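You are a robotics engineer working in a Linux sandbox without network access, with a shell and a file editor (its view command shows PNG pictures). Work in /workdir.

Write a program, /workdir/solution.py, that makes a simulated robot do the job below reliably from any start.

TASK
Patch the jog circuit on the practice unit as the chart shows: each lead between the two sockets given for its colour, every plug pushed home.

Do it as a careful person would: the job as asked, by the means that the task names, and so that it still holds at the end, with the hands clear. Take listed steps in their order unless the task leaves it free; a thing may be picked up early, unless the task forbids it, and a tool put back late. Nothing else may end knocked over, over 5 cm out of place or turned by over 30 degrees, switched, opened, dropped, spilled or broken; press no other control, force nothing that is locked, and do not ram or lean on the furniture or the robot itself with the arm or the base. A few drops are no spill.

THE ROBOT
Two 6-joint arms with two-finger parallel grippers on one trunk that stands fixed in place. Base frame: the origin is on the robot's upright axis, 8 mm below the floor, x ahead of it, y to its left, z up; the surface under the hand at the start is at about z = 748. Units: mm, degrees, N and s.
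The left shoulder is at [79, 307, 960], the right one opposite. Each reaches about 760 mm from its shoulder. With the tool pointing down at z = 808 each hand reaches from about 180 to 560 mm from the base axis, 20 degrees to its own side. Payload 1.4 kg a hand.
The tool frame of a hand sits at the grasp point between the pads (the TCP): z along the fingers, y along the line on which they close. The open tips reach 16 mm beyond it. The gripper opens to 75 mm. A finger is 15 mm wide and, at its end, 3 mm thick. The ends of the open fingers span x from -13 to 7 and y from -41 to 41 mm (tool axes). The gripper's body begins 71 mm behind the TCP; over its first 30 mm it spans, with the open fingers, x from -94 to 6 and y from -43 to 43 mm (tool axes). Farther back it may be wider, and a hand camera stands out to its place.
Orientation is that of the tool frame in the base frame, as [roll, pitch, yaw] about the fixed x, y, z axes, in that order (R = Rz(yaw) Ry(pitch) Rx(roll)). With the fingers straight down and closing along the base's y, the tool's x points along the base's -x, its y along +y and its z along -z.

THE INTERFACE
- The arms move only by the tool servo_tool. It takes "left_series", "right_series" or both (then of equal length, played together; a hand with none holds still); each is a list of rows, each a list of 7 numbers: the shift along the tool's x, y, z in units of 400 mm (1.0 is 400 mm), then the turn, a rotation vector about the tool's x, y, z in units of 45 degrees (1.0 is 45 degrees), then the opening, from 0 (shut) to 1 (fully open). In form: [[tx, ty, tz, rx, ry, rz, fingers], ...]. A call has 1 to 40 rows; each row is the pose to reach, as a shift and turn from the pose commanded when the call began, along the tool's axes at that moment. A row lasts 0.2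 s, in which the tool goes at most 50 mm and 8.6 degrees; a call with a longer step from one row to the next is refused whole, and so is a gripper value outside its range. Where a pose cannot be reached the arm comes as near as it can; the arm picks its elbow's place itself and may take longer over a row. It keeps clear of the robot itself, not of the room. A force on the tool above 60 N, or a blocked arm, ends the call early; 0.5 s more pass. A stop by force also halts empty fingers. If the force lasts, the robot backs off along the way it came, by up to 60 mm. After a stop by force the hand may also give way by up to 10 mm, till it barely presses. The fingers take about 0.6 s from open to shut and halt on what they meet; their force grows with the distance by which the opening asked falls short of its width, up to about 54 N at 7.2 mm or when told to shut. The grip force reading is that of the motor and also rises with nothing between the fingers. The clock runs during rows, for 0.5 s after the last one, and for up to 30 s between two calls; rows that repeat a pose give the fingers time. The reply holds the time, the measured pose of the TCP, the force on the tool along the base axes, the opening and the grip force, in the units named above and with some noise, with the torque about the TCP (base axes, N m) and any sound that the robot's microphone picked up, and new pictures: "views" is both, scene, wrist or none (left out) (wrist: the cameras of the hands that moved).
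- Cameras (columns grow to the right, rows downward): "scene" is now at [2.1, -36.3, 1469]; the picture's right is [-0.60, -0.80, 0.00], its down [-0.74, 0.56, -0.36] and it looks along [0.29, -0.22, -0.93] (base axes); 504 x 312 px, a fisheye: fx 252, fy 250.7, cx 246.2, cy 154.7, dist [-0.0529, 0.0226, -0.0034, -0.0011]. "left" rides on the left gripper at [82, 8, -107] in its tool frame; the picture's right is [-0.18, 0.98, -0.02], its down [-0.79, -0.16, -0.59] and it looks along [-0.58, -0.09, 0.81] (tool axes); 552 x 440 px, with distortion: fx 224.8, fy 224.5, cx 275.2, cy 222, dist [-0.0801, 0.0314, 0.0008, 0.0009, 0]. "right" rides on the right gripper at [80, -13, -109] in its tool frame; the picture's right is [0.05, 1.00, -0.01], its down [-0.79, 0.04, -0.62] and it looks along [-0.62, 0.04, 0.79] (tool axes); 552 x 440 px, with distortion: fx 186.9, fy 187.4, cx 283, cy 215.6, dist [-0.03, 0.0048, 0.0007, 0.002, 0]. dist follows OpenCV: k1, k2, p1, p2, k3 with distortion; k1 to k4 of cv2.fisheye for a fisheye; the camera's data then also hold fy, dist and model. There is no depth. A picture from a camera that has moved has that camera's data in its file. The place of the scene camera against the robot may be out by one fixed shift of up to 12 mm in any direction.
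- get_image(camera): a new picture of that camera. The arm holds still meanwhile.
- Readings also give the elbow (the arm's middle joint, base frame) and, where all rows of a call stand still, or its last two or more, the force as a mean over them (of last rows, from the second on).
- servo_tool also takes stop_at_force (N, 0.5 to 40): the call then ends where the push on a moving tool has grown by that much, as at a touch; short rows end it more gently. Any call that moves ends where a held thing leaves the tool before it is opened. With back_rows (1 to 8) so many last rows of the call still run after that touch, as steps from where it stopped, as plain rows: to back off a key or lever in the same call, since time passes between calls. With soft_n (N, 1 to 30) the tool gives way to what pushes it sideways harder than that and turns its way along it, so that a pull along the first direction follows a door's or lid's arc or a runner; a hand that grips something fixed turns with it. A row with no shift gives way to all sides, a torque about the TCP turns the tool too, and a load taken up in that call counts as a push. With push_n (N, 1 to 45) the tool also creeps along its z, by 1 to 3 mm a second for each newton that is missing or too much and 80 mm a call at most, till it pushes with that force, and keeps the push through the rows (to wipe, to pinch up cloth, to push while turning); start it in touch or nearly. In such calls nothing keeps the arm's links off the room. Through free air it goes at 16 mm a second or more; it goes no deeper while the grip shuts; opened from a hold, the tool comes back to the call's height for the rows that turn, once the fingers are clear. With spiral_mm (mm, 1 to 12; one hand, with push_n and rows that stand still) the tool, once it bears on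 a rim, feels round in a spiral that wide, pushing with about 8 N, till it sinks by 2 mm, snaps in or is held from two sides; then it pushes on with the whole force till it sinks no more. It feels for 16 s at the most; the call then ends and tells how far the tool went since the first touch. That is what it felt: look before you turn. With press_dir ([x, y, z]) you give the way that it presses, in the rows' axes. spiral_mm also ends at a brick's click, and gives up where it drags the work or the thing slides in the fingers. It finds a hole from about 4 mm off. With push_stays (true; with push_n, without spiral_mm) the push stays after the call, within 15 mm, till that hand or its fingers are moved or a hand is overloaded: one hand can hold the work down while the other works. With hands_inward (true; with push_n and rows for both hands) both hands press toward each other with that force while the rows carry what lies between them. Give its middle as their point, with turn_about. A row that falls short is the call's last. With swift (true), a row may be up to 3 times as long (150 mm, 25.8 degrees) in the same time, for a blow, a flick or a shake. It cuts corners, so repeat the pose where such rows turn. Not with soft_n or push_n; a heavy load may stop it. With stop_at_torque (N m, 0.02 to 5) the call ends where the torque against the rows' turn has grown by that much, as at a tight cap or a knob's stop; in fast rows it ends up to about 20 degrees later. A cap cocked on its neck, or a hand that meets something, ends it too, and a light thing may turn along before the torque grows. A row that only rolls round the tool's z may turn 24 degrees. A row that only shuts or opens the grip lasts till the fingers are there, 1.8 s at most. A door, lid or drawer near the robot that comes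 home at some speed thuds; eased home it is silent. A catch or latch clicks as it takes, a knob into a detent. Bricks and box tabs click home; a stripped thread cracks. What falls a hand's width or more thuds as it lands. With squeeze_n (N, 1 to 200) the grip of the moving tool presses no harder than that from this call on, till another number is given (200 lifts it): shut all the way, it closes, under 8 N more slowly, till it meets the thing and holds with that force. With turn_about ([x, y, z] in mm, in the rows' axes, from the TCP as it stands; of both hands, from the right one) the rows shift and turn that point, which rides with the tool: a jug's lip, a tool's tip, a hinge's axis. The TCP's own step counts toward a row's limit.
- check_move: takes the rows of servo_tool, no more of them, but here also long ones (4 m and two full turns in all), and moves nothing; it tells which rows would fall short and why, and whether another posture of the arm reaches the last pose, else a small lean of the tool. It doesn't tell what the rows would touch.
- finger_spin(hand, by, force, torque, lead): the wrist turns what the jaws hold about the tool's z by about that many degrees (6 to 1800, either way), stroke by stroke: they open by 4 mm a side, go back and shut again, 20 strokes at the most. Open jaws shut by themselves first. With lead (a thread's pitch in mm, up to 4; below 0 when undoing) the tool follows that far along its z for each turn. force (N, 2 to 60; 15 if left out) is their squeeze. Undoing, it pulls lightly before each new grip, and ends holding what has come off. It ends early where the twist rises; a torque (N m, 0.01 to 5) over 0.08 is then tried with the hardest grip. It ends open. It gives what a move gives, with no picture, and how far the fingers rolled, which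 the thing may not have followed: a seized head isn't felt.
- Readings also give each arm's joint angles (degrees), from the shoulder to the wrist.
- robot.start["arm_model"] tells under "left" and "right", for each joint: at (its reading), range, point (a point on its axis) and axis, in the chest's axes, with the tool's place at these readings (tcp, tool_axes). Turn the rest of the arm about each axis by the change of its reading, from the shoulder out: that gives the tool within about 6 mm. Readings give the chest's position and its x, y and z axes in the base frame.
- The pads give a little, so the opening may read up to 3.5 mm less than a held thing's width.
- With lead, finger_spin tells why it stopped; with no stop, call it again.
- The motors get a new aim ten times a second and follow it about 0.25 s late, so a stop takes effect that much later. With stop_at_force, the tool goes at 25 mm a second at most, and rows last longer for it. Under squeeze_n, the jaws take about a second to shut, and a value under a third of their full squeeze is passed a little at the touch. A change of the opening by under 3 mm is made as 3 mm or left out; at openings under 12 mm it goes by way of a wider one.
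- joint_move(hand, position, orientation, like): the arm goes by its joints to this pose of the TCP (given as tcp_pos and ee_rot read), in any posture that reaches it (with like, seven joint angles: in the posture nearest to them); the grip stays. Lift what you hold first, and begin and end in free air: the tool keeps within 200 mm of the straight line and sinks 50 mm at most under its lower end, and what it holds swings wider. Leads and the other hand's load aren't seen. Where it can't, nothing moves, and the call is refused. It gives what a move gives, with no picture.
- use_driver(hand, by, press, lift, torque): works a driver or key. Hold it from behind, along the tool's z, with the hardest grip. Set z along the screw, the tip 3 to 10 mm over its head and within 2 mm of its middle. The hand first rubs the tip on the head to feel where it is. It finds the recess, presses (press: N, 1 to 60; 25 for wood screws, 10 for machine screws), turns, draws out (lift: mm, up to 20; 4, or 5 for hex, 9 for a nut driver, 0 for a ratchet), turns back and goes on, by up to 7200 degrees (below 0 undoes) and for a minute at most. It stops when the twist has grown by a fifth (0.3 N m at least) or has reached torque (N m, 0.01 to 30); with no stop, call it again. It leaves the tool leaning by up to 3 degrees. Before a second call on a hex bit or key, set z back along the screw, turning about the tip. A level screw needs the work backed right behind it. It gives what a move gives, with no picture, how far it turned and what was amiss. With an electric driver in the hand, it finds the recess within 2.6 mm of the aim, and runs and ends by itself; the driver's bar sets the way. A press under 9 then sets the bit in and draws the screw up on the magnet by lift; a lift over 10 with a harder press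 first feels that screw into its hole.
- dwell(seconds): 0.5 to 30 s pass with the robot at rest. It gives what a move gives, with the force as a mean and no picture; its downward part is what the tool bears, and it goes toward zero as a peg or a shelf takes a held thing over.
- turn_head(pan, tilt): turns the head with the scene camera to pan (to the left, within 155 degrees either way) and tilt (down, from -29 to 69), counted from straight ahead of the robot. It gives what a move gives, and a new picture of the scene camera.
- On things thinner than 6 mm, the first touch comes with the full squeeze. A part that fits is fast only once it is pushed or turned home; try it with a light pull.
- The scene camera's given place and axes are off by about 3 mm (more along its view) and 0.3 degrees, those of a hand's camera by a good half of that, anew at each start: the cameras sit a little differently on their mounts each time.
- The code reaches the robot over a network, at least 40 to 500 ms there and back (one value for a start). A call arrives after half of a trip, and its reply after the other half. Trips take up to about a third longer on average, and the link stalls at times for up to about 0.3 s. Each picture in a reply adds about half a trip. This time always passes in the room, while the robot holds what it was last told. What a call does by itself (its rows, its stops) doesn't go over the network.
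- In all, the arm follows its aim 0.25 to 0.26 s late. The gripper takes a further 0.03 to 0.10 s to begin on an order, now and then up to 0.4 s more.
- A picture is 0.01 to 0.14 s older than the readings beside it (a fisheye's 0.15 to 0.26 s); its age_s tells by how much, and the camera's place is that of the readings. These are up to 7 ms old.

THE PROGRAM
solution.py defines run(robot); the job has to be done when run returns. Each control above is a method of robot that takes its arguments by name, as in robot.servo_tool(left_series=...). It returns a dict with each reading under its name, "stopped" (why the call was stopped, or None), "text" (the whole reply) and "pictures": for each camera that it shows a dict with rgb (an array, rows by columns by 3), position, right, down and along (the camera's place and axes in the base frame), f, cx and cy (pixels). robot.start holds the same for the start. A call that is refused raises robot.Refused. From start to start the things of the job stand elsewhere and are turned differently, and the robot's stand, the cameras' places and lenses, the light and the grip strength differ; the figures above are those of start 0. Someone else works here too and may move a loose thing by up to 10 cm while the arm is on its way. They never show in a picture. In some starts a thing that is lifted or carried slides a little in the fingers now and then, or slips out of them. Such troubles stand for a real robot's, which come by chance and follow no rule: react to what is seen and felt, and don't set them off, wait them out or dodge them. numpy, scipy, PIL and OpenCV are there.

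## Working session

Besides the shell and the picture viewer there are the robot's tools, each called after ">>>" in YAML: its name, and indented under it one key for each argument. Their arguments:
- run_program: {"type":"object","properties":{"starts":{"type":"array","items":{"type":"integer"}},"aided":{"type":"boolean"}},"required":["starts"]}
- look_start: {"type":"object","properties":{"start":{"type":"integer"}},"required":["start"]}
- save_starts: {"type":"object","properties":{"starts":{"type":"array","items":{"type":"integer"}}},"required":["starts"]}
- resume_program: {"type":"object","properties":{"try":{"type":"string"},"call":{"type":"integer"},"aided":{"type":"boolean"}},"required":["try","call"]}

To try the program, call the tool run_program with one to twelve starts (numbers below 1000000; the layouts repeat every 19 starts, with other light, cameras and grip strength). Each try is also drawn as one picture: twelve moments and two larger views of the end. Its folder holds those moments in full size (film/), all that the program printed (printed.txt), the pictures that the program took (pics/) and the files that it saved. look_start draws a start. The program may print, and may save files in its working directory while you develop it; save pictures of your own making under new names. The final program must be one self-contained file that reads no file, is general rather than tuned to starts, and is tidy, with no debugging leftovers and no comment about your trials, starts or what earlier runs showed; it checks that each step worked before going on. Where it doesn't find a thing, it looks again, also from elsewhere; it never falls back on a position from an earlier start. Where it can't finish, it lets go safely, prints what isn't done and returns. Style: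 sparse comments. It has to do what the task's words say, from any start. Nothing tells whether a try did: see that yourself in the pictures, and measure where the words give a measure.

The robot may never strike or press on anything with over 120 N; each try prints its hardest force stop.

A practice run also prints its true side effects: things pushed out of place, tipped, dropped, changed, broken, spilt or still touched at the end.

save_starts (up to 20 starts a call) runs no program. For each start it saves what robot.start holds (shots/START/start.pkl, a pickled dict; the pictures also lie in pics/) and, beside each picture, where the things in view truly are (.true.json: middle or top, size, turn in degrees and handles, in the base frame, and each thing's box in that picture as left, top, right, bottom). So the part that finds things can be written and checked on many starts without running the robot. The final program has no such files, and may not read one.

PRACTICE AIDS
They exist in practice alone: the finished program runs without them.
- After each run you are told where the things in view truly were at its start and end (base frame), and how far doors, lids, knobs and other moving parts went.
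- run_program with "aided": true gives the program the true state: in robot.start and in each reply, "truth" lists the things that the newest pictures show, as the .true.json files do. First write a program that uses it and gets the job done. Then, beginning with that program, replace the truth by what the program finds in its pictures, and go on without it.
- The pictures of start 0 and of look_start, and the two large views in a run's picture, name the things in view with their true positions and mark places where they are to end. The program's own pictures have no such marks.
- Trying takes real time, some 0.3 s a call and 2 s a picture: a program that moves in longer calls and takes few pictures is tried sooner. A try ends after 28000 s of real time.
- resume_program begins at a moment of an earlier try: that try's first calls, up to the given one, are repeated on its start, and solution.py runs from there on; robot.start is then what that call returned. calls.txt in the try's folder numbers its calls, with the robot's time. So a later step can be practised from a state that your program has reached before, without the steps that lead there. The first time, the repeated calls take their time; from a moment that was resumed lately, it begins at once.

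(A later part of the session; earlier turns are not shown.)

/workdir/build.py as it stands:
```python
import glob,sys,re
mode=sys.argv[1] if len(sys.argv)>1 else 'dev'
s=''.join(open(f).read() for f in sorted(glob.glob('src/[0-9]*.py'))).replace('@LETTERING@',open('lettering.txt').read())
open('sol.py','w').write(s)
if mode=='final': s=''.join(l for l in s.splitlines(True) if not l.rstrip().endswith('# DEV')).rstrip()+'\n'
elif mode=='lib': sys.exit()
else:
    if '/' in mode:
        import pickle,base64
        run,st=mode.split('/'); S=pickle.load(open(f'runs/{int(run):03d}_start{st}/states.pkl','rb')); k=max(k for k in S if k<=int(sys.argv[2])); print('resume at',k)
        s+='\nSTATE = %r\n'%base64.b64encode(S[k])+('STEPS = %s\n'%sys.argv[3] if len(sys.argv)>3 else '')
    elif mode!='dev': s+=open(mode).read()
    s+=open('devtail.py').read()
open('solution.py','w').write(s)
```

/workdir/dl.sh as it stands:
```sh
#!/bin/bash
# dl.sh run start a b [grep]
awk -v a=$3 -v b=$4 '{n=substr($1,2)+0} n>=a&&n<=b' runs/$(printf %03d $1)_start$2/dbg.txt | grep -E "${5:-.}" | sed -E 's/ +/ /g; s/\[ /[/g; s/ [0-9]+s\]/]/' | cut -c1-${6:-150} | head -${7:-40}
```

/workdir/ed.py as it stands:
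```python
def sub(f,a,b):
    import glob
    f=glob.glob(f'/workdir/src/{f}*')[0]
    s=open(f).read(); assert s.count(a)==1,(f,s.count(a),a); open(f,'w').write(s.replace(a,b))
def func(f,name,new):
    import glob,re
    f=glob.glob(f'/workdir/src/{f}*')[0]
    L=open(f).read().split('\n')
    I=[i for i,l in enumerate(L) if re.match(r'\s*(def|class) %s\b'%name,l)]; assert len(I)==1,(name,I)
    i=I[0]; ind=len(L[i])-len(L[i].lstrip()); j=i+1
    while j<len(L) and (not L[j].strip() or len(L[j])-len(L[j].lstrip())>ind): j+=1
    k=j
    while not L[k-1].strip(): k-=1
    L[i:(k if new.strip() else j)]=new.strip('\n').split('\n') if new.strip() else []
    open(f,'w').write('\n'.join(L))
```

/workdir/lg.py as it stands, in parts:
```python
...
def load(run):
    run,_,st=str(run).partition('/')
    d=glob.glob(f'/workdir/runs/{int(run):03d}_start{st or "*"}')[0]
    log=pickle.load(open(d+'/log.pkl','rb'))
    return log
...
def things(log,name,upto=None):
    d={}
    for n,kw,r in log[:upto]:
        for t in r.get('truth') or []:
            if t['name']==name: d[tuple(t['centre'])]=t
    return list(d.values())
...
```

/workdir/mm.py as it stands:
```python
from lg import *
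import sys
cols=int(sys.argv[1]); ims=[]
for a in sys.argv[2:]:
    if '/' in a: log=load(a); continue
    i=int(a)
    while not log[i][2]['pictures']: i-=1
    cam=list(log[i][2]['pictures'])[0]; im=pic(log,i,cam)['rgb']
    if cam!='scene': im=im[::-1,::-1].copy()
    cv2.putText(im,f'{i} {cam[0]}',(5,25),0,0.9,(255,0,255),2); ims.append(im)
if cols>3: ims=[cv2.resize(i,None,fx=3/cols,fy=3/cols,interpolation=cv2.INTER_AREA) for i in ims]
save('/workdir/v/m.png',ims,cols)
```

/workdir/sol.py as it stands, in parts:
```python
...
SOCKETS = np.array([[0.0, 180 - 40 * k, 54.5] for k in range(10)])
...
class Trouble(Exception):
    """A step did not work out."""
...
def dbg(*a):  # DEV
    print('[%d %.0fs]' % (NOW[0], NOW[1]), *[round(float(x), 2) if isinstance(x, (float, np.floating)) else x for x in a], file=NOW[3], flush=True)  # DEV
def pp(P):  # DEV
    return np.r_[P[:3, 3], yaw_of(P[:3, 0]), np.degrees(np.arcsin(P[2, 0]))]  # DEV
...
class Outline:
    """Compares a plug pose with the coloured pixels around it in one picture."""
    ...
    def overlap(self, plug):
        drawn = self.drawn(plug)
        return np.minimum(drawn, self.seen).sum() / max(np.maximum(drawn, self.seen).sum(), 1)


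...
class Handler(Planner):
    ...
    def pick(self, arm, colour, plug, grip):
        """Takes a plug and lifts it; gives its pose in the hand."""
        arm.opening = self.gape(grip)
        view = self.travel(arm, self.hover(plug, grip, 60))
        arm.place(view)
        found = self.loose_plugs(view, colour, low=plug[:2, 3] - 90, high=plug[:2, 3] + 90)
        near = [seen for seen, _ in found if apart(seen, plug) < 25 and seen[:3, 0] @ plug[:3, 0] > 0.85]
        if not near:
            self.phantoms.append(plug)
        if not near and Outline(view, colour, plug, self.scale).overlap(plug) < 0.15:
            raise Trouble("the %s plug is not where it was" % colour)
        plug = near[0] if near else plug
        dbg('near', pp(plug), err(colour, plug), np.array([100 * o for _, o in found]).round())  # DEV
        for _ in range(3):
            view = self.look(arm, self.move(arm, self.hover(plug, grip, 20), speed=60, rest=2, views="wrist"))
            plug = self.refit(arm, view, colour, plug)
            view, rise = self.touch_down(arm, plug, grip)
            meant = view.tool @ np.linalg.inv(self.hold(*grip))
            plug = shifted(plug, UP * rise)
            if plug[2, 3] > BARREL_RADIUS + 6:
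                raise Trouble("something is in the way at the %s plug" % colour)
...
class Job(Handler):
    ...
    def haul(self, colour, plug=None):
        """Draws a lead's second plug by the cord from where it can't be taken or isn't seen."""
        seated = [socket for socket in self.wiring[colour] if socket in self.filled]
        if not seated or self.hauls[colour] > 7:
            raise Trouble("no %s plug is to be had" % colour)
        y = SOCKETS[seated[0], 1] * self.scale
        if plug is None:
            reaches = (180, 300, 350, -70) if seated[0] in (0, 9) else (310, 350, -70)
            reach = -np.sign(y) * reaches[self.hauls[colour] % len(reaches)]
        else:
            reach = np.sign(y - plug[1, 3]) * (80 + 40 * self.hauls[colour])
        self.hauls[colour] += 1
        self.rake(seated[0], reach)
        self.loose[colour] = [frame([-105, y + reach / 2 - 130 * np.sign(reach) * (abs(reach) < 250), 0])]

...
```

View /workdir/v/m.png

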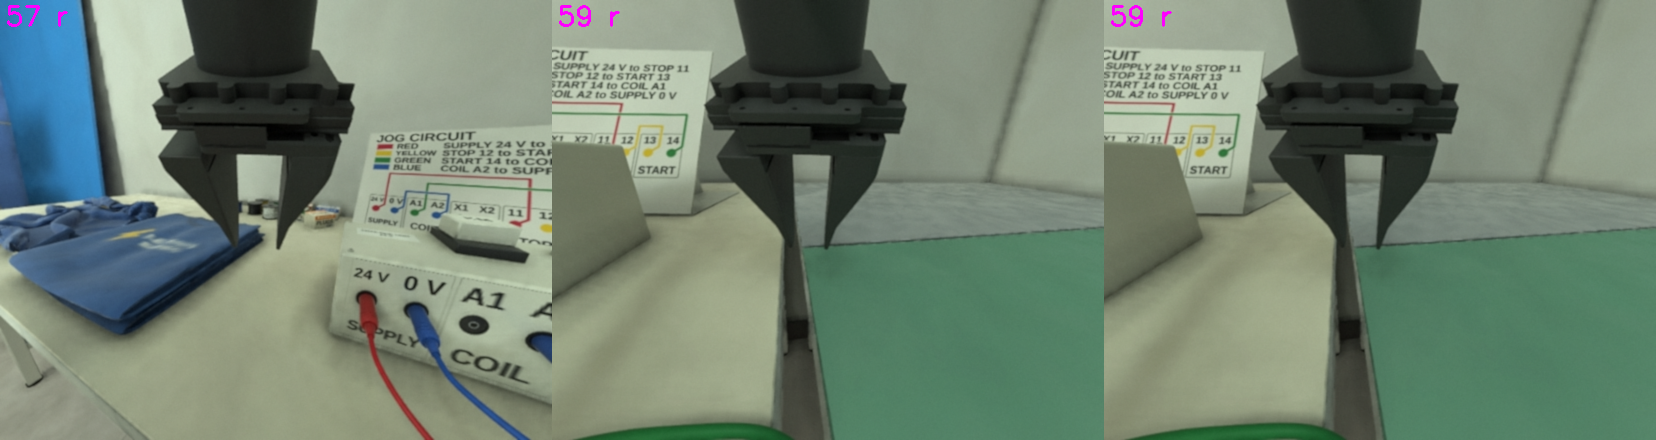

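```bash
cd /workdir; python3 - <<'E'
from ed import *
sub('55','''        if not near:
            self.phantoms.append(plug)
        if not near and Outline(view, colour, plug, self.scale).overlap(plug) < 0.15:
            raise Trouble("the %s plug is not where it was" % colour)
''','''        if not near:
            self.phantoms.append(plug)
            outline = Outline(view, colour, plug, self.scale, 15)
            if outline.overlap(plug) < 0.15 or outline.seen.mean() > 0.45:
                raise Trouble("the %s plug is not where it was" % colour)
''')
sub('60','''        y = SOCKETS[seated[0], 1] * self.scale
''','''        self.setbacks += ['haul'] * 6; raise Trouble('haul needed %s' % (plug is not None and pp(plug)))  # DEV
        y = SOCKETS[seated[0], 1] * self.scale
''')
E
python3 build.py dev; python3 -c "import solution"
```

```text
(no output)
```

>>> run_program:
  starts: [0,13,16,18,3,1]
  aided: true

```text
start 0: the program ran to its end; ended at 533 s after 230 calls; force stops 0; side effects: none; picture: runs/020_start0/film.png
truly, at the start (base frame, mm): red practice lead middle [665.0, 104.0, 750.0]; red practice plug middle [533.0, 101.0, 754.0], turned 80.0 degrees; red practice plug middle [541.0, 150.0, 754.0], turned 80.0 degrees; yellow practice lead middle [369.0, -19.0, 750.0]; yellow practice plug middle [364.0, 114.0, 754.0], turned -9.0 degrees; yellow practice plug middle [413.0, 106.0, 754.0], turned -9.0 degrees; green practice lead middle [639.0, -490.0, 750.0]; green practice plug middle [537.0, -404.0, 754.0], turned -119.0 degrees; green practice plug middle [513.0, -447.0, 754.0], turned -119.0 degrees; blue practice lead middle [370.0, -211.0, 750.0]; blue practice plug middle [362.0, -344.0, 754.0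], turned 8.0 degrees; blue practice plug middle [412.0, -337.0, 754.0], turned 8.0 degrees; practice stop button middle [533.0, -222.0, 852.0], slid to -0.0 (shut 0.0, open 3.0); practice start button middle [531.0, -301.0, 852.0], slid to -0.0 (shut 0.0, open 3.0); practice unit middle [520.0, -143.0, 810.0], turned -92.0 degrees; folded blue work t-shirt middle [560.0, 385.0, 776.0], turned -91.0 degrees
truly, at the end (base frame, mm): red practice lead middle [354.0, -78.0, 781.0]; red practice plug middle [446.0, -200.0, 802.0], turned -92.0 degrees; yellow practice lead middle [327.0, -235.0, 768.0]; yellow practice plug middle [443.0, -279.0, 802.0], turned -92.0 degrees; yellow practice plug middle [444.0, -239.0, 802.0], turned -92.0 degrees; green practice lead middle [353.0, -177.0, 784.0]; green practice plug middle [442.0, -318.0, 802.0], turned 88.0 degrees; blue practice lead middle [357.0, -87.0, 781.0]; blue practice plug middle [452.0, -2.0, 802.0], turned -91.0 degrees; blue practice plug middle [449.0, -81.0, 802.0], turned 88.0 degrees; red coil middle [152.0, -747.0, 774.0], turned 126.0 degrees; practice start button middle [531.0, -301.0, 852.0], slid to -0.0 (shut 0.0, open 3.0); folded blue work t-shirt middle [560.0, 385.0, 776.0], turned -91.0 degrees; folded blue work t-shirt middle [567.0, 376.0, 757.0], turned -94.0 degrees; practice stop button middle [533.0, -222.0, 852.0], slid to -0.0 (shut 0.0, open 3.0)
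truly, parts that move: practice stop button slides from 0 (shut) to 3 (open) mm: -0 at the start, -0 to -0 on the way, -0 at the end; practice start button slides from 0 (shut) to 3 (open) mm: -0 at the start, -0 to -0 on the way, -0 at the end
[0, 1, 2, 3, 6, 7, 8, 9] 0
All eight plugs are home.

start 13: the program ran to its end; ended at 1280 s after 528 calls; force stops 0; side effects: none; picture: runs/020_start13/film.png
truly, at the start (base frame, mm): red practice lead middle [493.0, 229.0, 745.0]; red practice plug middle [357.0, 230.0, 749.0], turned 67.0 degrees; red practice plug middle [376.0, 276.0, 749.0], turned 67.0 degrees; yellow practice lead middle [282.0, 18.0, 746.0]; yellow practice plug middle [306.0, 150.0, 749.0], turned -21.0 degrees; yellow practice plug middle [353.0, 132.0, 749.0], turned -21.0 degrees; green practice lead middle [645.0, -309.0, 745.0]; green practice plug middle [515.0, -281.0, 749.0], turned -91.0 degrees; green practice plug middle [514.0, -331.0, 749.0], turned -91.0 degrees; blue practice lead middle [323.0, -74.0, 745.0]; blue practice plug middle [360.0, -202.0, 749.0], turned 27.0 degrees; blue practice plug middle [404.0, -179.0, 749.0], turned 27.0 degrees; practice stop button middle [561.0, -95.0, 849.0], slid to -0.0 (shut 0.0, open 3.0); practice start button middle [574.0, -175.0, 849.0], slid to -0.0 (shut 0.0, open 3.0); practice unit middle [533.0, -18.0, 806.0], turned -81.0 degrees; folded blue work t-shirt middle [430.0, 497.0, 771.0], turned -83.0 degrees
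truly, at the end (base frame, mm): red practice lead middle [357.0, 6.0, 780.0]; red practice plug middle [490.0, -93.0, 798.0], turned -77.0 degrees; yellow practice lead middle [385.0, -189.0, 767.0]; yellow practice plug middle [498.0, -133.0, 798.0], turned -76.0 degrees; yellow practice plug middle [507.0, -171.0, 798.0], turned -78.0 degrees; green practice lead middle [397.0, -94.0, 780.0]; green practice plug middle [518.0, -210.0, 798.0], turned 103.0 degrees; blue practice lead middle [339.0, 38.0, 768.0]; folded blue work t-shirt middle [430.0, 497.0, 771.0], turned -83.0 degrees; folded blue work t-shirt middle [439.0, 490.0, 752.0], turned -85.0 degrees; red coil middle [182.0, -689.0, 771.0], turned -130.0 degrees
truly, parts that move: practice stop button slides from 0 (shut) to 3 (open) mm: -0 at the start, -0 to -0 on the way, -0 at the end; practice start button slides from 0 (shut) to 3 (open) mm: -0 at the start, -0 to -0 on the way, -0 at the end
[0, 1, 2, 3, 6, 7, 9] 2
Not done: the last check. Last trouble: a yellow plug doesn't go home.

start 16: the program ran to its end; ended at 378 s after 180 calls; force stops 0; side effects: none; picture: runs/020_start16/film.png
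truly, at the start (base frame, mm): red practice lead middle [253.0, 672.0, 749.0]; red practice plug middle [243.0, 545.0, 753.0], turned 170.0 degrees; red practice plug middle [194.0, 554.0, 753.0], turned 170.0 degrees; yellow practice lead middle [316.0, 258.0, 749.0]; yellow practice plug middle [204.0, 328.0, 753.0], turned 49.0 degrees; yellow practice plug middle [240.0, 363.0, 753.0], turned 41.0 degrees; green practice lead middle [646.0, 261.0, 749.0]; green practice plug middle [545.0, 174.0, 753.0], turned -17.0 degrees; green practice plug middle [593.0, 160.0, 753.0], turned -17.0 degrees; blue practice lead middle [382.0, 279.0, 750.0]; blue practice plug middle [425.0, 159.0, 753.0], turned 30.0 degrees; red coil middle [610.0, -386.0, 773.0], turned -146.0 degrees; practice stop button middle [489.0, 379.0, 843.0], slid to -0.0 (shut 0.0, open 3.0); practice unit middle [421.0, 407.0, 804.0], turned -33.0 degrees; practice start button middle [550.0, 340.0, 843.0], slid to -0.0 (shut 0.0, open 3.0); wiring chart middle [594.0, 529.0, 882.0], turned -40.0 degrees
truly, at the end (base frame, mm): yellow practice lead middle [444.0, 210.0, 772.0]; yellow practice plug middle [519.0, 310.0, 797.0], turned -27.0 degrees; yellow practice plug middle [486.0, 324.0, 795.0], turned -25.0 degrees; green practice lead middle [646.0, 261.0, 749.0]; green practice plug middle [545.0, 174.0, 753.0], turned -17.0 degrees; green practice plug middle [593.0, 160.0, 753.0], turned -17.0 degrees; blue practice lead middle [361.0, 301.0, 749.0]; practice unit middle [434.0, 427.0, 804.0], turned -25.0 degrees; practice stop button middle [506.0, 409.0, 843.0], slid to -0.0 (shut 0.0, open 3.0); practice start button middle [572.0, 379.0, 843.0], slid to -0.0 (shut 0.0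, open 3.0); wiring chart middle [599.0, 546.0, 882.0], turned -36.0 degrees; folded blue work t-shirt middle [47.0, 757.0, 775.0], turned -46.0 degrees; folded blue work t-shirt middle [59.0, 756.0, 756.0], turned -48.0 degrees; red coil middle [610.0, -386.0, 773.0], turned -146.0 degrees
truly, parts that move: practice stop button slides from 0 (shut) to 3 (open) mm: -0 at the start, -0 to -0 on the way, -0 at the end; practice start button slides from 0 (shut) to 3 (open) mm: -0 at the start, -0 to -0 on the way, -0 at the end
[] 6
Not done: the blue lead, the green lead, the red lead, the yellow lead. Last trouble: the unit gives way before the yellow plug goes home.

start 18: the program ran to its end; ended at 803 s after 365 calls; force stops 2, the hardest at 63 N; side effects: none; picture: runs/020_start18/film.png
truly, at the start (base frame, mm): red practice lead middle [656.0, -237.0, 739.0]; red practice plug middle [574.0, -135.0, 742.0], turned 28.0 degrees; red practice plug middle [618.0, -111.0, 742.0], turned 28.0 degrees; yellow practice lead middle [312.0, -160.0, 726.0]; yellow practice plug middle [434.0, -114.0, 742.0], turned -83.0 degrees; yellow practice plug middle [440.0, -163.0, 742.0], turned -84.0 degrees; green practice lead middle [307.0, -602.0, 739.0]; green practice plug middle [215.0, -503.0, 742.0], turned -113.0 degrees; green practice plug middle [195.0, -549.0, 742.0], turned -113.0 degrees; blue practice lead middle [262.0, -280.0, 739.0]; blue practice plug middle [181.0, -384.0, 742.0], turned -27.0 degrees; blue practice plug middle [226.0, -407.0, 742.0], turned -27.0 degrees; practice stop button middle [404.0, -469.0, 837.0], slid to -0.0 (shut 0.0, open 3.0); practice start button middle [356.0, -528.0, 837.0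], slid to -0.0 (shut 0.0, open 3.0); practice unit middle [440.0, -400.0, 796.0], turned -129.0 degrees; wiring chart middle [580.0, -551.0, 866.0], turned -134.0 degrees
truly, at the end (base frame, mm): red practice lead middle [542.0, -209.0, 792.0]; red practice plug middle [494.0, -236.0, 788.0], turned -124.0 degrees; red practice plug middle [612.0, -54.0, 742.0], turned -22.0 degrees; yellow practice lead middle [224.0, -404.0, 761.0]; yellow practice plug middle [341.0, -453.0, 788.0], turned -126.0 degrees; yellow practice plug middle [317.0, -482.0, 788.0], turned -126.0 degrees; green practice lead middle [306.0, -602.0, 739.0]; green practice plug middle [215.0, -503.0, 742.0], turned -115.0 degrees; green practice plug middle [195.0, -549.0, 742.0], turned -113.0 degrees; blue practice lead middle [355.0, -229.0, 763.0]; blue practice plug middle [474.0, -268.0, 788.0], turned 55.0 degrees; blue practice plug middle [430.0, -330.0, 788.0], turned 54.0 degrees; practice start button middle [377.0, -549.0, 837.0], slid to -0.0 (shut 0.0, open 3.0); practice stop button middle [421.0, -487.0, 837.0], slid to -0.0 (shut 0.0, open 3.0); practice unit middle [453.0, -417.0, 796.0], turned -126.0 degrees; wiring chart middle [581.0, -551.0, 866.0], turned -134.0 degrees
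truly, parts that move: practice stop button slides from 0 (shut) to 3 (open) mm: -0 at the start, -0 to -0 on the way, -0 at the end; practice start button slides from 0 (shut) to 3 (open) mm: -0 at the start, -0 to -0 on the way, -0 at the end
[1, 3, 7] 6
Not done: the green lead, the red lead, the yellow lead. Last trouble: the red plug is not in the fingers.

start 3: the program ran to its end; ended at 463 s after 195 calls; force stops 0; side effects: none; picture: runs/020_start3/film.png
truly, at the start (base frame, mm): red practice lead middle [589.0, 452.0, 735.0]; red practice plug middle [470.0, 396.0, 739.0], turned 106.0 degrees; red practice plug middle [456.0, 444.0, 739.0], turned 106.0 degrees; yellow practice lead middle [397.0, 232.0, 735.0]; yellow practice plug middle [361.0, 360.0, 739.0], turned 5.0 degrees; yellow practice plug middle [411.0, 364.0, 739.0], turned 5.0 degrees; green practice lead middle [650.0, -199.0, 735.0]; green practice plug middle [530.0, -142.0, 739.0], turned -104.0 degrees; green practice plug middle [517.0, -191.0, 739.0], turned -104.0 degrees; blue practice lead middle [384.0, 41.0, 735.0]; blue practice plug middle [345.0, -86.0, 739.0], turned -6.0 degrees; blue practice plug middle [395.0, -91.0, 739.0], turned -6.0 degrees; red coil middle [206.0, -489.0, 758.0], turned -177.0 degrees; practice unit middle [515.0, 123.0, 794.0], turned -90.0 degrees; practice stop button middle [530.0, 44.0, 836.0], slid to -0.0 (shut 0.0, open 3.0); practice start button middle [530.0, -34.0, 836.0], slid to -0.0 (shut 0.0, open 3.0)
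truly, at the end (base frame, mm): red practice lead middle [320.0, 325.0, 738.0]; red practice plug middle [432.0, 291.0, 739.0], turned -122.0 degrees; red practice plug middle [443.0, 299.0, 786.0], turned -89.0 degrees; yellow practice lead middle [326.0, -4.0, 745.0]; yellow practice plug middle [442.0, 25.0, 786.0], turned -90.0 degrees; yellow practice plug middle [443.0, -14.0, 786.0], turned -91.0 degrees; green practice lead middle [650.0, -199.0, 735.0]; green practice plug middle [517.0, -191.0, 739.0], turned -104.0 degrees; blue practice lead middle [332.0, 217.0, 744.0]; blue practice plug middle [443.0, 260.0, 786.0], turned 90.0 degrees; blue practice plug middle [442.0, 182.0, 786.0], turned 90.0 degrees; red coil middle [206.0, -489.0, 758.0], turned -177.0 degrees; folded blue work t-shirt middle [554.0, 650.0, 761.0], turned -91.0 degrees; folded blue work t-shirt middle [561.0, 641.0, 741.0], turned -94.0 degrees
truly, parts that move: practice stop button slides from 0 (shut) to 3 (open) mm: -0 at the start, -0 to -0 on the way, -0 at the end; practice start button slides from 0 (shut) to 3 (open) mm: -0 at the start, -0 to -0 on the way, -0 at the end
[0, 1, 3, 7, 8] 8
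Not done: the green lead, the red lead. Last trouble: haul needed [-23.  169.2   6.2 -31.2   0.1].

start 1: the program ran to its end; ended at 551 s after 234 calls; force stops 0; side effects: none; picture: runs/020_start1/film.png
truly, at the start (base frame, mm): red practice lead middle [628.0, 266.0, 752.0]; yellow practice lead middle [352.0, 163.0, 752.0]; yellow practice plug middle [326.0, 290.0, 755.0], turned 1.0 degrees; yellow practice plug middle [376.0, 291.0, 755.0], turned 1.0 degrees; green practice lead middle [580.0, -211.0, 752.0]; green practice plug middle [451.0, -197.0, 755.0], turned -85.0 degrees; green practice plug middle [456.0, -246.0, 755.0], turned -85.0 degrees; blue practice lead middle [327.0, -30.0, 744.0]; blue practice plug middle [370.0, -152.0, 755.0], turned 32.0 degrees; blue practice plug middle [412.0, -125.0, 755.0], turned 33.0 degrees; red coil middle [313.0, -637.0, 774.0], turned 135.0 degrees; folded blue work t-shirt middle [483.0, 573.0, 778.0], turned -83.0 degrees; folded blue work t-shirt middle [491.0, 565.0, 759.0], turned -86.0 degrees; practice start button middle [525.0, -121.0, 844.0], slid to -0.0 (shut 0.0, open 3.0)
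truly, at the end (base frame, mm): red practice lead middle [350.0, 77.0, 779.0]; red practice plug middle [445.0, -33.0, 798.0], turned -90.0 degrees; yellow practice lead middle [336.0, -85.0, 752.0]; yellow practice plug middle [445.0, -69.0, 798.0], turned -89.0 degrees; yellow practice plug middle [446.0, -104.0, 798.0], turned 52.0 degrees; green practice lead middle [348.0, -16.0, 780.0]; green practice plug middle [445.0, -140.0, 798.0], turned 90.0 degrees; blue practice lead middle [330.0, 104.0, 762.0]; red coil middle [313.0, -637.0, 774.0], turned 135.0 degrees; folded blue work t-shirt middle [483.0, 573.0, 778.0], turned -83.0 degrees; folded blue work t-shirt middle [491.0, 565.0, 759.0], turned -86.0 degrees
truly, parts that move: practice start button slides from 0 (shut) to 3 (open) mm: -0 at the start, -0 to -0 on the way, -0 at the end; practice stop button slides from 0 (shut) to 3 (open) mm: -0 at the start, -0 to -0 on the way, -0 at the end
[0, 1, 2, 3, 6, 7, 8, 9] 0
All eight plugs are home.
```

```bash
cd /workdir; python3 sm.py 20/13 20/16 | cut -c1-250
```

```text
== 020_start13
20 b3 R(31,0,0,0) @-139,-148,-72 d-1:0,0 |e0,-1,-1 11:5 19:10 27:14* seat0.5 
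46 b1 R(31,0,0,0) @-93,-128,-66 d-1:0,0 |e-1,0,-1 11:8 19:10 27:14* seat0.7 
72 y7 R(31,0,0,0) @-143,198,57 d-0:-1,1 |e-1,-1,-1 11:4 19:9 27:13* seat0.6 
97 y8 R(31,0,0,0) @-114,154,75 d-1:2,0 |e8,0,-3 11:13 19:13 <116 arm was blocked; commanded p> 27:13 seat-2.7 <settle> seat-6.7 
122 y8 R(31,'again',30.5) @-18,-141,0 |e2,0,-4 11:7 19:8 27:8 seat-4.9 
145 r0 L(14,0,180,0) @-37,310,148 >-70,200,-105 d-2:-3,0 
158 r0 L(31,0,0,0) @-71,202,-118 d-2:1,3 |e0,1,-1 11:8 19:11 27:15* seat1.1 
183 r6 L(31,0,0,0) @-52,236,-22 d-1:1,-1 |e-2,1,-1 11:7 19:9 27:10 seat-4.0 seat-4.0 
208 r6 L(31,'again',30.5) @-18,-60,0 |e-1,0,1 11:10 19:10 27:11 seat-2.0 
230 g9 R(14,0,180,0) @5,-308,170 >-70,-180,75 d-3:-2,0 <239 ROUTE tight -1.27> 
245 g9 R(31,0,0,0) @-69,-179,74 d-2:2,0 |e-2,-1,0 11:-2 19:-2 |e-2,-1,-1 11:1 19:7 27:9 seat-3.5 seat-3.6 
280 g9 R(31,'again',30.5) @-18,-182,0 |e-1,0,0 11:10 19:10 27:11 30:14* seat0.5 
299 g2 R(31,16,0,0) @3,-237,14 d-1:-1,1 |e-2,0,-1 11:6 19:8 27:9 seat-5.4 seat-5.3 
325 g2 R(31,'again',30.5) @-18,101,0 |e-1,0,1 11:9 19:9 27:10 seat-4.9 seat-4.8 B-3,0,-4/0,1,-18 B-7,-2,-13/-5,0,-30 B-9,-2,-16/-2,1,-44 
353 g2 L(45,'again',41) @-18,101,0 |e-3,0,0 11:8 19:8 27:8 33:10 37:13* S! seat1.0 seat-1.8 B-4,2,-5/0,-4,-21 B-9,4,-15/-4,-3,-36 
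384 r6 R(37,'again',41) @-18,-60,0 |e-1,0,-1 11:11 19:11 24:14* seat1.3 seat-10.8 B-4,2,-6/1,-4,-23 B-8,4,-15/-3,-2,-38 
411 y8 R(37,'again',41) @-18,-141,0 |e-1,1,1 11:4 19:5 27:9 <427 arm was blocked; commanded p> 33:11 seat-2.3 <settle> <433 a yellow plug doesn't go home> seat-3.4 
440 y8 R(37,'again',41) @-18,-141,0 |e-1,0,0 11:10 19:10 <455 NOTE slid 6> seat-1.6 <460 a yellow plug doesn't go home> seat-2.8 
467 y8 R(45,'again',41) @-18,-141,0 |e-2,1,0 11:10 19:10 <485 NOTE slid 5> seat0.6 seat0.7 seat1.5 seat0.7 seat1.1 seat0.7 seat-0.1 seat-1.6 seat0.5 seat-1.7 
500 y8 R(45,'again',41) @-18,-141,0 |e1,-1,-1 11:12 19:12 27:12 33:13 <519 NOTE slid 6> seat0.7 
== 020_start16
21 b3 L(14,0,0,0) @-147,-135,-117 >-95,-20,-90 d-2:2,2 
36 y7 L(31,0,-27,0) @-83,121,73 d-1:-1,-1 |e-6,-1,4 11:-6 19:-5 |e-6,-2,2 11:-1 19:2 27:3 seat-5.9 seat-5.2 
74 y7 L(31,'again',30.5) @-17,-92,0 |e-1,-2,3 11:7 19:8 27:8 seat-5.2 
96 y8 L(31,16,-27,0) @-133,131,66 d1:-2,0 |e-4,-2,2 11:0 19:1 27:1 seat-10.0 seat-9.9 
121 y8 L(31,'again',30.5) @-17,-129,0 |e-2,-2,2 11:4 19:5 27:7 <139 NOTE slid 5> seat-5.1 seat-4.8 
143 y8 L(31,'again',34.0) @-17,-129,0 |e-2,-2,2 11:8 19:8 27:9 33:8 <164 NOTE slid 39> seat-1.3 <167 a yellow plug doesn't go home> seat-5.2 <169 the unit gives way before the yellow plug goes home> seat-5.5 <171 the unit gives way before the yellow 
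```

```bash
cd /workdir; ./dl.sh 20 16 74 166 "press|seated" 135 45; python3 - <<'E'
from lg import *
for st in (13,16,18,0,1,3):
    log=load(f'20/{st}')
    print(st,[(i,n[:3],l[7:]) for i,(n,k,r) in enumerate(log) for l in r.get('text','').split('\n') if 'heard' in l], things(log,'practice unit')[0]['size'])
E
```

```text
[74] seated 7 [-5.2 -0.3 -0. -0. 0. 1.7] 0.92 True err [5 -1 2 0 4]
[83] press 0 7.3 [0. 0.1 -0. ] [-0. -0. 0.1] True 1.62 0 [1.4 -1. 0. ] False err [-1 -2 3 0 4]
[84] press 5 7.32 [0. 0.2 0.1] [0.2 0.1 0.2] True 2.38 5 [5.7 2.7 -1.8] False err [-1 -2 3 0 4]
[85] press 11 7.34 [0. 0.2 0. ] [0.1 0.1 0.1] True 2.15 11 [10.8 -3.3 -1.7] False err [-1 -2 3 1 4]
[86] press 15 7.5 [0.2 0.1 0.1] [-0. 0.6 -0.1] True 2.74 15 [15.6 1.3 -6.1] False err [-1 -2 3 0 4]
[87] press 19 7.61 [0.3 -0. 0.1] [-0.2 0.7 -0.2] True 2.27 19 [16.7 -0.7 -4.3] False err [-1 -2 3 0 4]
[88] press -2 7.49 [0.2 0.2 0. ] [0.1 0.2 -0.3] True 1.81 -2 [-1.1 7. -2.7] False err [-1 -2 3 0 4]
[89] press 21 8.08 [0.8 0.3 0.2] [0.1 1.2 -0.1] True 2.83 21 [17.4 3.7 -5.2] False err [-1 -2 2 1 4]
[90] press 24 8.21 [0.9 0.3 0.2] [0.3 1.3 -0.3] True 3.14 24 [20.5 4.3 -6. ] False err [-1 -2 2 1 4]
[91] press 27 8.23 [0.9 0.3 0.2] [0.3 1.3 -0.3] True 2.89 27 [23.2 -4.1 -2.4] False err [0 -2 2 1 4]
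[92] press 30 8.32 [1. 0.3 0.2] [0.5 1.3 -0.5] True 2.95 30 [26. 1.4 -7.8] False err [0 -2 2 0 4]
[95] seated 7 [-5.2 0.3 -0. -0. -0. -0.2] 0.9 True err [4 -2 2 0 4]
[109] press 0 -1.59 [5.3 -0.3 0.4] [0.2 1.2 0.3] True 1.81 0 [3.8 -4.4 -0.9] False err [-4 -2 2 1 6]
[110] press 5 -0.7 [6.2 -0.4 0.7] [-0. 1.1 0.2] True 1.89 5 [6.2 -4.1 1.5] False err [-4 -2 3 1 6]
[111] press 11 0.28 [7.2 -0.3 0.3] [0.1 1. -0.1] True 1.86 11 [9.6 1.3 -1.5] False err [-4 -2 2 1 7]
[112] press 15 0.47 [7.3 -0.3 -0.2] [-0. 1.2 -0.2] True 2.31 15 [12.8 3.1 -2. ] False err [-4 -2 2 1 8]
[113] press 19 0.86 [7.7 -0.5 -1.3] [0.4 1.4 -0.4] True 2.62 19 [17.2 -1.8 -4. ] False err [-4 -2 2 0 9]
[114] press -2 0.78 [7.7 -0.4 -1.4] [0.6 1.1 -0.3] True -0.27 -2 [-2. 4.5 0.2] False err [-4 -2 2 0 9]
[115] press 21 0.93 [7.8 -0.6 -1.3] [0.4 1.4 -0.5] True 2.83 21 [19.7 -2.1 -4.9] False err [-4 -2 2 0 9]
[116] press 24 1.07 [7.9 -0.7 -1.3] [0.2 1.7 -0.5] True 3.3 24 [20. 2.8 -5.7] False err [-4 -2 2 0 9]
[117] press 27 1.08 [8. -0.7 -1.3] [0.3 1.7 -0.7] True 2.98 27 [20.8 4. -4.8] False err [-4 -3 2 1 9]
[120] seated 8 [-10. 0.1 -0. -0. 0.1 0.2] 0.92 True err [8 -3 2 0 4]
[121] seated 8 [-9.9 -0.1 -0. -0. 0.1 1.6] 0.92 True err [8 -3 2 0 4]
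[130] press 0 2.16 [0.1 0.2 0.3] [-0.1 0.4 0.4] True 1.11 0 [3.7 -3.2 -1.9] False err [-2 -2 2 1 3]
[131] press 5 2.24 [0.2 0.2 0.5] [-0.1 0.7 0.4] True 1.87 5 [8.1 -3.4 -2.8] False err [-2 -2 2 1 3]
[132] press 11 3.85 [1.8 0.2 -0.3] [-0.2 0.7 0.2] True 1.68 11 [12.2 -4.1 -5.6] False err [-2 -2 2 1 4]
[133] press 15 4.98 [2.9 0.2 -0.4] [-0. 0.6 -0.1] True 2.1 15 [14.4 -0.4 -4.4] False err [-2 -3 2 1 5]
[134] press 19 5.16 [3.1 0.1 -0.4] [-0.1 0.8 -0.1] True 3.05 19 [18.9 1.6 -5.7] False err [-2 -3 2 1 5]
[135] press -2 5.16 [3.1 0.3 -0.3] [0. 0.7 0. ] True 0.91 -2 [0.6 1.4 -1.5] False err [-2 -2 2 1 5]
[136] press 21 5.93 [3.9 0.2 -0. ] [0.1 1.1 -0.2] True 2.97 21 [20. 2.1 -6. ] False err [-2 -2 2 1 4]
[137] press 24 6.06 [4. 0.1 -0. ] [0. 1.3 -0.1] True 2.83 24 [20.5 3.3 -8.3] False err [-2 -2 2 1 4]
[138] press 27 6.54 [4.5 0.2 0.2] [0.4 1.3 -0.2] True 4.75 27 [25.7 -2.6 -4.5] False err [-2 -2 2 0 4]
[139] press 30 6.96 [4.9 0.2 0.3] [0.5 1.5 -0.2] True 5.46 30 [24.3 4.2 -5.9] False err [-3 -2 2 0 4]
[142] seated 8 [-5.1 0.7 -0. -0. -0. -1.2] 0.91 True err [3 -2 2 1 4]
[143] seated 8 [-4.8 0.4 -0. -0. 0.1 0.3] 0.93 True err [3 -2 2 1 4]
[154] press 0 7.5 [0. -0.1 0.1] [-0.1 0.1 0.3] True 1.95 0 [1.7 -4.4 -0. ] False err [-2 -2 2 0 3]
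[155] press 5 7.5 [0. -0.1 -0. ] [-0.2 0. 0.2] True 2.2 5 [4.1 2.2 -2.1] False err [-2 -2 2 0 4]
[156] press 11 7.54 [0.1 -0.3 -0. ] [-0.5 0. 0.3] True 2.62 11 [11. -4.6 -4.4] False err [-2 -2 2 0 3]
[157] press 15 7.65 [0.2 -0.3 0.3] [-0.4 0.5 0.1] True 3.53 15 [15. -1.3 -2.1] False err [-2 -2 1 0 3]
[158] press 19 7.9 [0.4 -0.3 0.5] [-0.1 1. -0.3] True 3.82 19 [17.1 6.5 -6.6] False err [-2 -2 1 0 3]
[159] press -2 7.82 [0.3 -0.2 0.4] [-0.1 0.8 -0. ] True 1.7 -2 [-0.3 -0.4 -0.6] False err [-2 -2 1 0 3]
[160] press 21 8.09 [0.6 -0.3 0.5] [-0.2 1. -0.2] True 3.77 21 [19.4 -3.7 -1.8] False err [-2 -2 1 0 3]
[161] press 24 8.2 [0.7 -0.3 0.6] [-0.3 1.2 -0.1] True 3.7 24 [21. -0.5 -5.4] False err [-1 -2 1 0 3]
[162] press 27 8.55 [1.1 -0.4 0.6] [-0.2 1.2 -0.5] True 4.46 27 [24.7 1.9 -7.4] False err [-2 -1 1 0 3]
[163] press 30 8.69 [1.2 -0.5 0.7] [-0.3 1.3 -0.4] True 4.13 30 [24.7 3.7 -8.6] False err [-2 -1 1 0 2]
13 [(42, 'ser', 'snap'), (68, 'ser', 'snap'), (93, 'ser', 'snap'), (179, 'ser', 'snap'), (295, 'ser', 'snap'), (372, 'ser', 'snap'), (397, 'ser', 'snap')] [420.0, 127.0, 127.0]
16 [] [379.0, 115.0, 115.0]
18 [(39, 'ser', 'snap'), (73, 'ser', 'snap'), (128, 'ser', 'snap')] [395.0, 120.0, 120.0]
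0 [(40, 'ser', 'snap'), (62, 'ser', 'snap'), (80, 'ser', 'snap'), (100, 'ser', 'snap'), (139, 'ser', 'snap'), (164, 'ser', 'snap'), (200, 'ser', 'snap'), (220, 'ser', 'snap')] [412.0, 125.0, 125.0]
1 [(40, 'ser', 'snap'), (59, 'ser', 'snap'), (77, 'ser', 'snap'), (99, 'ser', 'snap'), (135, 'ser', 'snap'), (155, 'ser', 'snap'), (191, 'ser', 'snap'), (223, 'ser', 'snap')] [372.0, 113.0, 113.0]
3 [(46, 'ser', 'snap'), (69, 'ser', 'snap'), (92, 'ser', 'snap'), (115, 'ser', 'snap'), (173, 'ser', 'snap')] [409.0, 124.0, 124.0]
```

```bash
cd /workdir; cat > t24.py <<'E'
import re,glob,sys
def nums(s): return [float(x) for x in re.findall(r'-?\d+\.?\d*',s)]
for d in sorted(sum([glob.glob(f'runs/{int(r):03d}_*') for r in sys.argv[1:]],[])):
    out=[];cur=None
    for l in open(d+'/dbg.txt'):
        m=re.match(r'\[(\d+) (\d+)s\] (.*)',l)
        if not m: continue
        s=m.group(3); B=re.findall(r'\[([^\]]*)\]',s)
        if s.startswith('press') and 'err [' in s:
            f=float(s.split()[1]); e=nums(B[-1]); F=nums(B[2])
            if f==0: cur=dict(t0=e[4],y0=e[3],F=0); out.append(cur)
            sn='] True err' in s
            cur.update(f=f,sn=sn)
            if not sn and f>0: cur.update(t=e[4],y=e[3],F=F[0])
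    print(d[5:],' '.join('%d>%d:%d/%d%s'%(c['t0'],c.get('t',0),c['F'],c['f'],'*'*c['sn']) for c in out))
E
python3 t24.py 16 20; python3 - <<'E'
from lg import *
log=load('20/1')
for t in log[-1][2].get('truth') or log[-2][2]['truth']:
    if 'yellow practice plug' in t['name']: print({k:v for k,v in t.items()})
E
```

```text
016_start0 0>0:17/19* 0>1:10/15* 0>1:10/15* 0>-1:14/-2 0>-2:6/19* 1>1:2/11* 1>3:19/27* 0>0:9/19*
016_start13 0>-1:16/24* 0>0:15/24* -7>-6:23/27 -1>-1:19/27*
016_start18 0>0:19/24* 1>0:21/24* 0>0:20/27* -5>-4:12/21 -4>-5:8/27 -4>-1:8/27 0>0:11/-2
016_start3 0>0:20/27 0>-1:22/24* 0>-1:21/27* -2>-2:26/27 -2>-2:27/30* 1>1:14/27* -1>-2:18/-2 0>0:18/27 0>-1:16/27* 1>1:20/27* 1>1:13/11 0>0:13/15
020_start0 0>0:17/19* 0>1:13/19* 0>1:11/15* 0>1:11/15* 1>1:12/15* 0>3:15/21* 0>0:11/19* 1>2:11/19*
020_start1 0>1:3/11* 0>0:11/15* 0>0:14/15* 0>0:18/19* 0>1:12/15* 2>4:14/21* 0>1:14/15* -2>-2:13/15*
020_start13 0>-1:19/27* 0>1:13/27* 0>0:26/27* -11>-11:-2/27 -10>-9:20/30 0>-1:19/27* 0>2:23/27 2>2:23/30 -1>-1:14/-2 0>0:23/27 1>0:26/30* 0>3:22/27 3>3:27/30 3>2:28/37* 0>0:23/24* 8>1:-2/33 1>1:11/21 0>-1:13/24 -1>0:9/33
020_start16 -2>3:18/-2 5>4:20/27 4>4:26/30 6>9:20/27 3>4:24/30 3>-1:4/33
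020_start18 0>-1:21/24* 0>0:20/21* -1>-2:12/-2 -1>-1:24/27 -1>-2:21/27* -5>-3:17/27 -3>-4:5/27 -3>-3:5/27 0>1:6/-2 3>2:-10/37 2>1:20/33
020_start3 1>0:21/24* 0>0:20/24* 0>-1:24/24* 0>-1:22/24* 0>0:14/27 0>-1:18/30*
{'name': 'yellow practice plug', 'centre': [445.0, -69.0, 798.0], 'size': [12.0, 12.0, 44.0], 'yaw': -89.0, 'tilt': 90, 'foot_top_z': [792.0, 804.0]}
{'name': 'yellow practice plug', 'centre': [446.0, -104.0, 798.0], 'size': [12.0, 12.0, 44.0], 'yaw': 52.0, 'tilt': 90, 'foot_top_z': [792.0, 804.0]}
```

```bash
cd /workdir; ./dl.sh 20 13 97 112 "fit|down|shut|in hand" 150 12; echo; ./dl.sh 20 16 36 62 "fit|down|shut|in hand" 150 12;echo; ./dl.sh 20 16 96 110 "fit|down|shut|in hand" 150 12; echo; python3 sm.py 20/18 20/3 | cut -c1-250
```

```text
[99] fit [-116.3 161.7 6.3 68.4 -0.5] err [-1 6 -2 0 -12] 0.81 1.0
[103] fit [-115.6 163.2 5.7 68.6 -0.5] err [-1 8 -2 1 -12] 0.71 1.0
[103] down -0.76 [-1.6 -2.8 5.5] [2.2 0.3 0.1]
[104] shut 12.2 [-2.7 -3.8 4.5]
[105] in hand [0.9 -0.3 2. 0. 0.1 -2.2] 0.76 [-112.3 164. 39.6 66.1 -0.8] err [4 8 -1 -2 -12] 12.2
[106] in hand [-0.8 -0.4 -2. 0. 0.4 -5.4] 0.71 [-51.9 -139.5 74.3 -3. -0.4] err [9 0 -3 -6 -11] 12.2

[38] fit [-82.5 120.1 5.9 72.8 -0.1] err [-2 0 0 -1 0] 0.92 1.0
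[42] fit [-82.6 119.3 4.8 72.3 -0.1] err [-2 -1 -1 -2 0] 0.9 0.97
[42] down -1.01 [-2. 0.5 8.9] [-0.6 -1.1 -0. ]
[43] shut 10.8 [-1.4 -0.2 8.3]
[44] in hand [0.8 0.8 1.5 -0. 0.2 0.4] 0.85 [-83.6 120.9 42.3 46. -0.6] err [-7 -2 2 1 0] 10.6
[45] in hand [0.4 0.8 0.6 -0. 0.2 0.1] 0.8 [-45.6 -90.3 73.3 0.2 -0. ] err [-6 -2 3 0 0] 10.6
[57] in hand [0.5 0.6 1. -0. -0. -0.6] 0.86 [-45. -83.5 45.4 -0.5 0. ] err [-5 -2 2 0 6] 10.6

[98] fit [-132.2 131.1 5.9 65. -0.1] err [-3 0 0 0 0] 0.91 1.0
[101] fit [-133.5 129.8 5.9 65.1 -0.1] err [-4 -1 0 0 0] 0.87 0.97
[101] down 1.21 [0.9 0.1 14.7] [-2.3 0.5 -1.1]
[102] shut 11.0 [0.9 -0.3 10.9]
[103] in hand [1.8 0.3 3.4 -0. -0.1 -1.2] 0.93 [-126.2 124.1 39.2 37.8 -7.9] err [-6 -2 2 2 0] 11.0
[104] in hand [0.1 0.4 0.2 -0. -0.1 -0.9] 0.9 [-47.6 -130.7 72. 0.7 -0.1] err [-4 -2 2 2 8] 10.9


== 020_start18<10 ROUTE tight -2.09> 
21 b3 R(31,0,14,0) @-104,-132,-77 d-1:-1,0 |e-2,0,0 11:-1 19:8 24:12* seat0.7 
44 b1 R(42,-26,0,0) @-154,-142,-72 >-70,-140,-60 d2:-2,-1 
56 b1 R(31,0,0,0) @-68,-139,-58 d-0:-1,-1 |e-1,1,-1 11:6 19:10 21:12* seat0.6 
77 y7 R(31,0,0,0) @-131,214,47 d-0:-2,-1 |e-3,-1,1 11:-3 19:-3 |e-3,0,0 11:-1 19:4 27:7 seat-2.4 seat-3.8 
113 y7 R(31,'again',30.5) @-17,-95,0 |e0,0,0 11:10 19:10 27:13* seat1.3 
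132 y8 R(23,0,0,0) @-103,160,61 d-1:0,-1 |e-1,1,-1 11:-1 19:6 27:9 seat-1.7 seat-3.2 
155 y8 R(26,'again',30.5) @-17,-133,0 |e-1,0,-2 11:9 19:9 27:9 <169 NOTE slid 15> seat-1.2 seat-3.0 
173 y8 R(26,'again',34.0) @-17,-133,0 |e0,1,-1 11:10 19:10 27:10 <186 NOTE slid 17> seat-1.0 <189 a yellow plug doesn't go home> 
191 r0 R(31,-16,0,0) @18,300,150 d1:0,-1 |e-1,0,-2 11:6 seat-7.2 seat-7.3 B-2,0,-2/0,2,-20 B-8,-3,-8/0,3,-36 B-8,-3,-9/0,4,-51 <220 force on tool passed its lim> B0,3,-1/2,3,-19 <221 the right hand finds no hold on the unit> <settle> seat-7.7 B-1,0,-
242 r0 L(45,'again',41) @-17,171,0 |e-3,-2,0 11:5 19:6 27:7 33:8 <264 arm was blocked; commanded p> 37:8 seat-3.5 <settle> seat-4.1 
273 r0 L(45,'again',41) @-17,171,0 <273 ROUTE tight -1.99> |e-1,-2,1 11:9 19:9 27:10 33:10 <291 NOTE slid 9> seat-0.0 <296 a red plug doesn't go home> 
300 r6 R(31,-8,0,0) @-21,381,104 d90:-21,102 d90:-25,101 d89:-24,101 <327 the red plug is not in the fingers> 
333 r6 R(37,0,-27,0) @-23,382,104 d90:-19,99 d89:-21,100 d90:-22,97 <359 the red plug is not in the fingers> 
== 020_start3
24 b3 L(31,0,0,0) @-56,-206,-96 d-1:0,0 |e1,1,-1 11:8 19:10 24:13* seat-0.8 
50 b1 L(31,0,0,0) @-114,-197,-67 d-1:-1,-1 |e0,0,-1 11:6 19:9 24:14* seat0.6 
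73 y7 L(31,0,0,0) @-91,229,94 d-1:1,0 |e-1,0,-1 11:7 19:9 24:13* seat1.3 
96 y8 L(31,0,0,0) @-56,218,79 d-2:2,0 |e1,1,-1 11:8 19:11 24:14* seat1.0 
119 r0 L(14,0,180,0) @12,323,-164 >-70,180,-75 d-2:-1,0 
134 r0 L(31,0,0,0) @-68,178,-88 d-1:0,0 |e-1,1,-1 11:7 19:9 27:10 seat-2.2 seat-5.1 
158 r0 L(31,'again',30.5) @-18,176,0 |e-3,1,-1 11:8 19:8 27:10 30:11* seat0.9 
177 r6 L(42,0,22,0) @-24,175,-40 >-70,260,75 d-1:2,0 <184 the red plug is not in the fingers> <186 left hand out of reach, appr> <settle> 
192 r6 None(None) @-23,169,-31 <192 haul needed [-23.  169.2   6.2 -31.2   0.1]> 
```

```bash
cd /workdir; cat > t25.py <<'E'
from lg import *
import sys
for a in sys.argv[1:]:
    log=load(a); last={}
    o=[]
    for i,(n,k,r) in enumerate(log):
        for t in r.get('truth') or []:
            if t['name'] in('practice unit','wiring chart'):
                v=(*map(int,t['centre'][:2]),int(t['yaw']))
                if last.get(t['name'])!=v: o.append('%d%s:%d,%d,%d'%(i,t['name'][0],*v)); last[t['name']]=v
    print(a,*o)
E
python3 t25.py 20/13 20/16 20/18; ./dl.sh 20 13 440 460 "press|brace" 125 14; python3 mm.py 3 20/13 446 455 20/16 164 20/18 169 221 303
```

```text
20/13 0p:533,-18,-81 16w:768,-14,-81 371p:534,-18,-81 372p:535,-18,-82 425p:536,-18,-82 427p:537,-18,-81 453p:538,-17,-81 455p:540,-17,-80 482p:541,-17,-79 484p:542,-17,-79 485p:543,-17,-78 512p:544,-17,-78 515p:545,-17,-78 516p:545,-17,-77 517p:546,-17,-77 518p:547,-17,-77 519p:547,-17,-76
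20/16 0p:421,407,-33 0w:594,529,-40 138p:421,408,-33 139p:422,408,-33 164p:434,427,-25 164w:599,546,-36
20/18 0p:440,-400,-129 0w:580,-551,-134 167p:441,-402,-128 169p:445,-408,-126 170p:444,-407,-127 184p:445,-409,-126 186p:450,-416,-123 186w:581,-551,-134 187p:449,-415,-123 288p:449,-415,-124 289p:450,-415,-124 291p:453,-417,-126
[449] press 0 9.85 [0.1 0.1 0.3] [0.1 0.6 -0.1] True -0.0 0 [8.9 1.4 -6. ] False err [-1 0 0 0 1]
[450] press 5 9.92 [0.2 0.1 0.4] [0.3 0.8 -0.2] True 0.03 5 [11.7 1.5 -6.7] False err [-1 0 0 0 1]
[451] press 11 9.91 [0.2 0.2 0.3] [0.2 0.8 -0.2] True -0.09 11 [13.5 -0.3 -4.1] False err [-1 0 0 0 1]
[452] press 15 10.06 [0.3 0.2 0.2] [0.2 1. -0.1] True 0.01 15 [20.4 0.9 -5.7] False err [-2 0 -1 0 1]
[453] press 19 10.07 [0.3 0.6 -0.3] [0.7 0.4 0.3] True 2.26 19 [11.6 -0.2 -3.7] False err [-2 1 0 -1 2]
[454] press -2 9.99 [0.3 0.6 -0.6] [0.7 -0.1 0.3] True 2.75 -2 [-1.8 4.6 -4.1] False err [-2 1 0 -1 2]
[455] press 21 10.28 [0.6 1.3 0.4] [1.3 -0.1 0.9] True 5.76 21 [11.7 1.2 5.2] False err [-1 0 0 -1 1]
```

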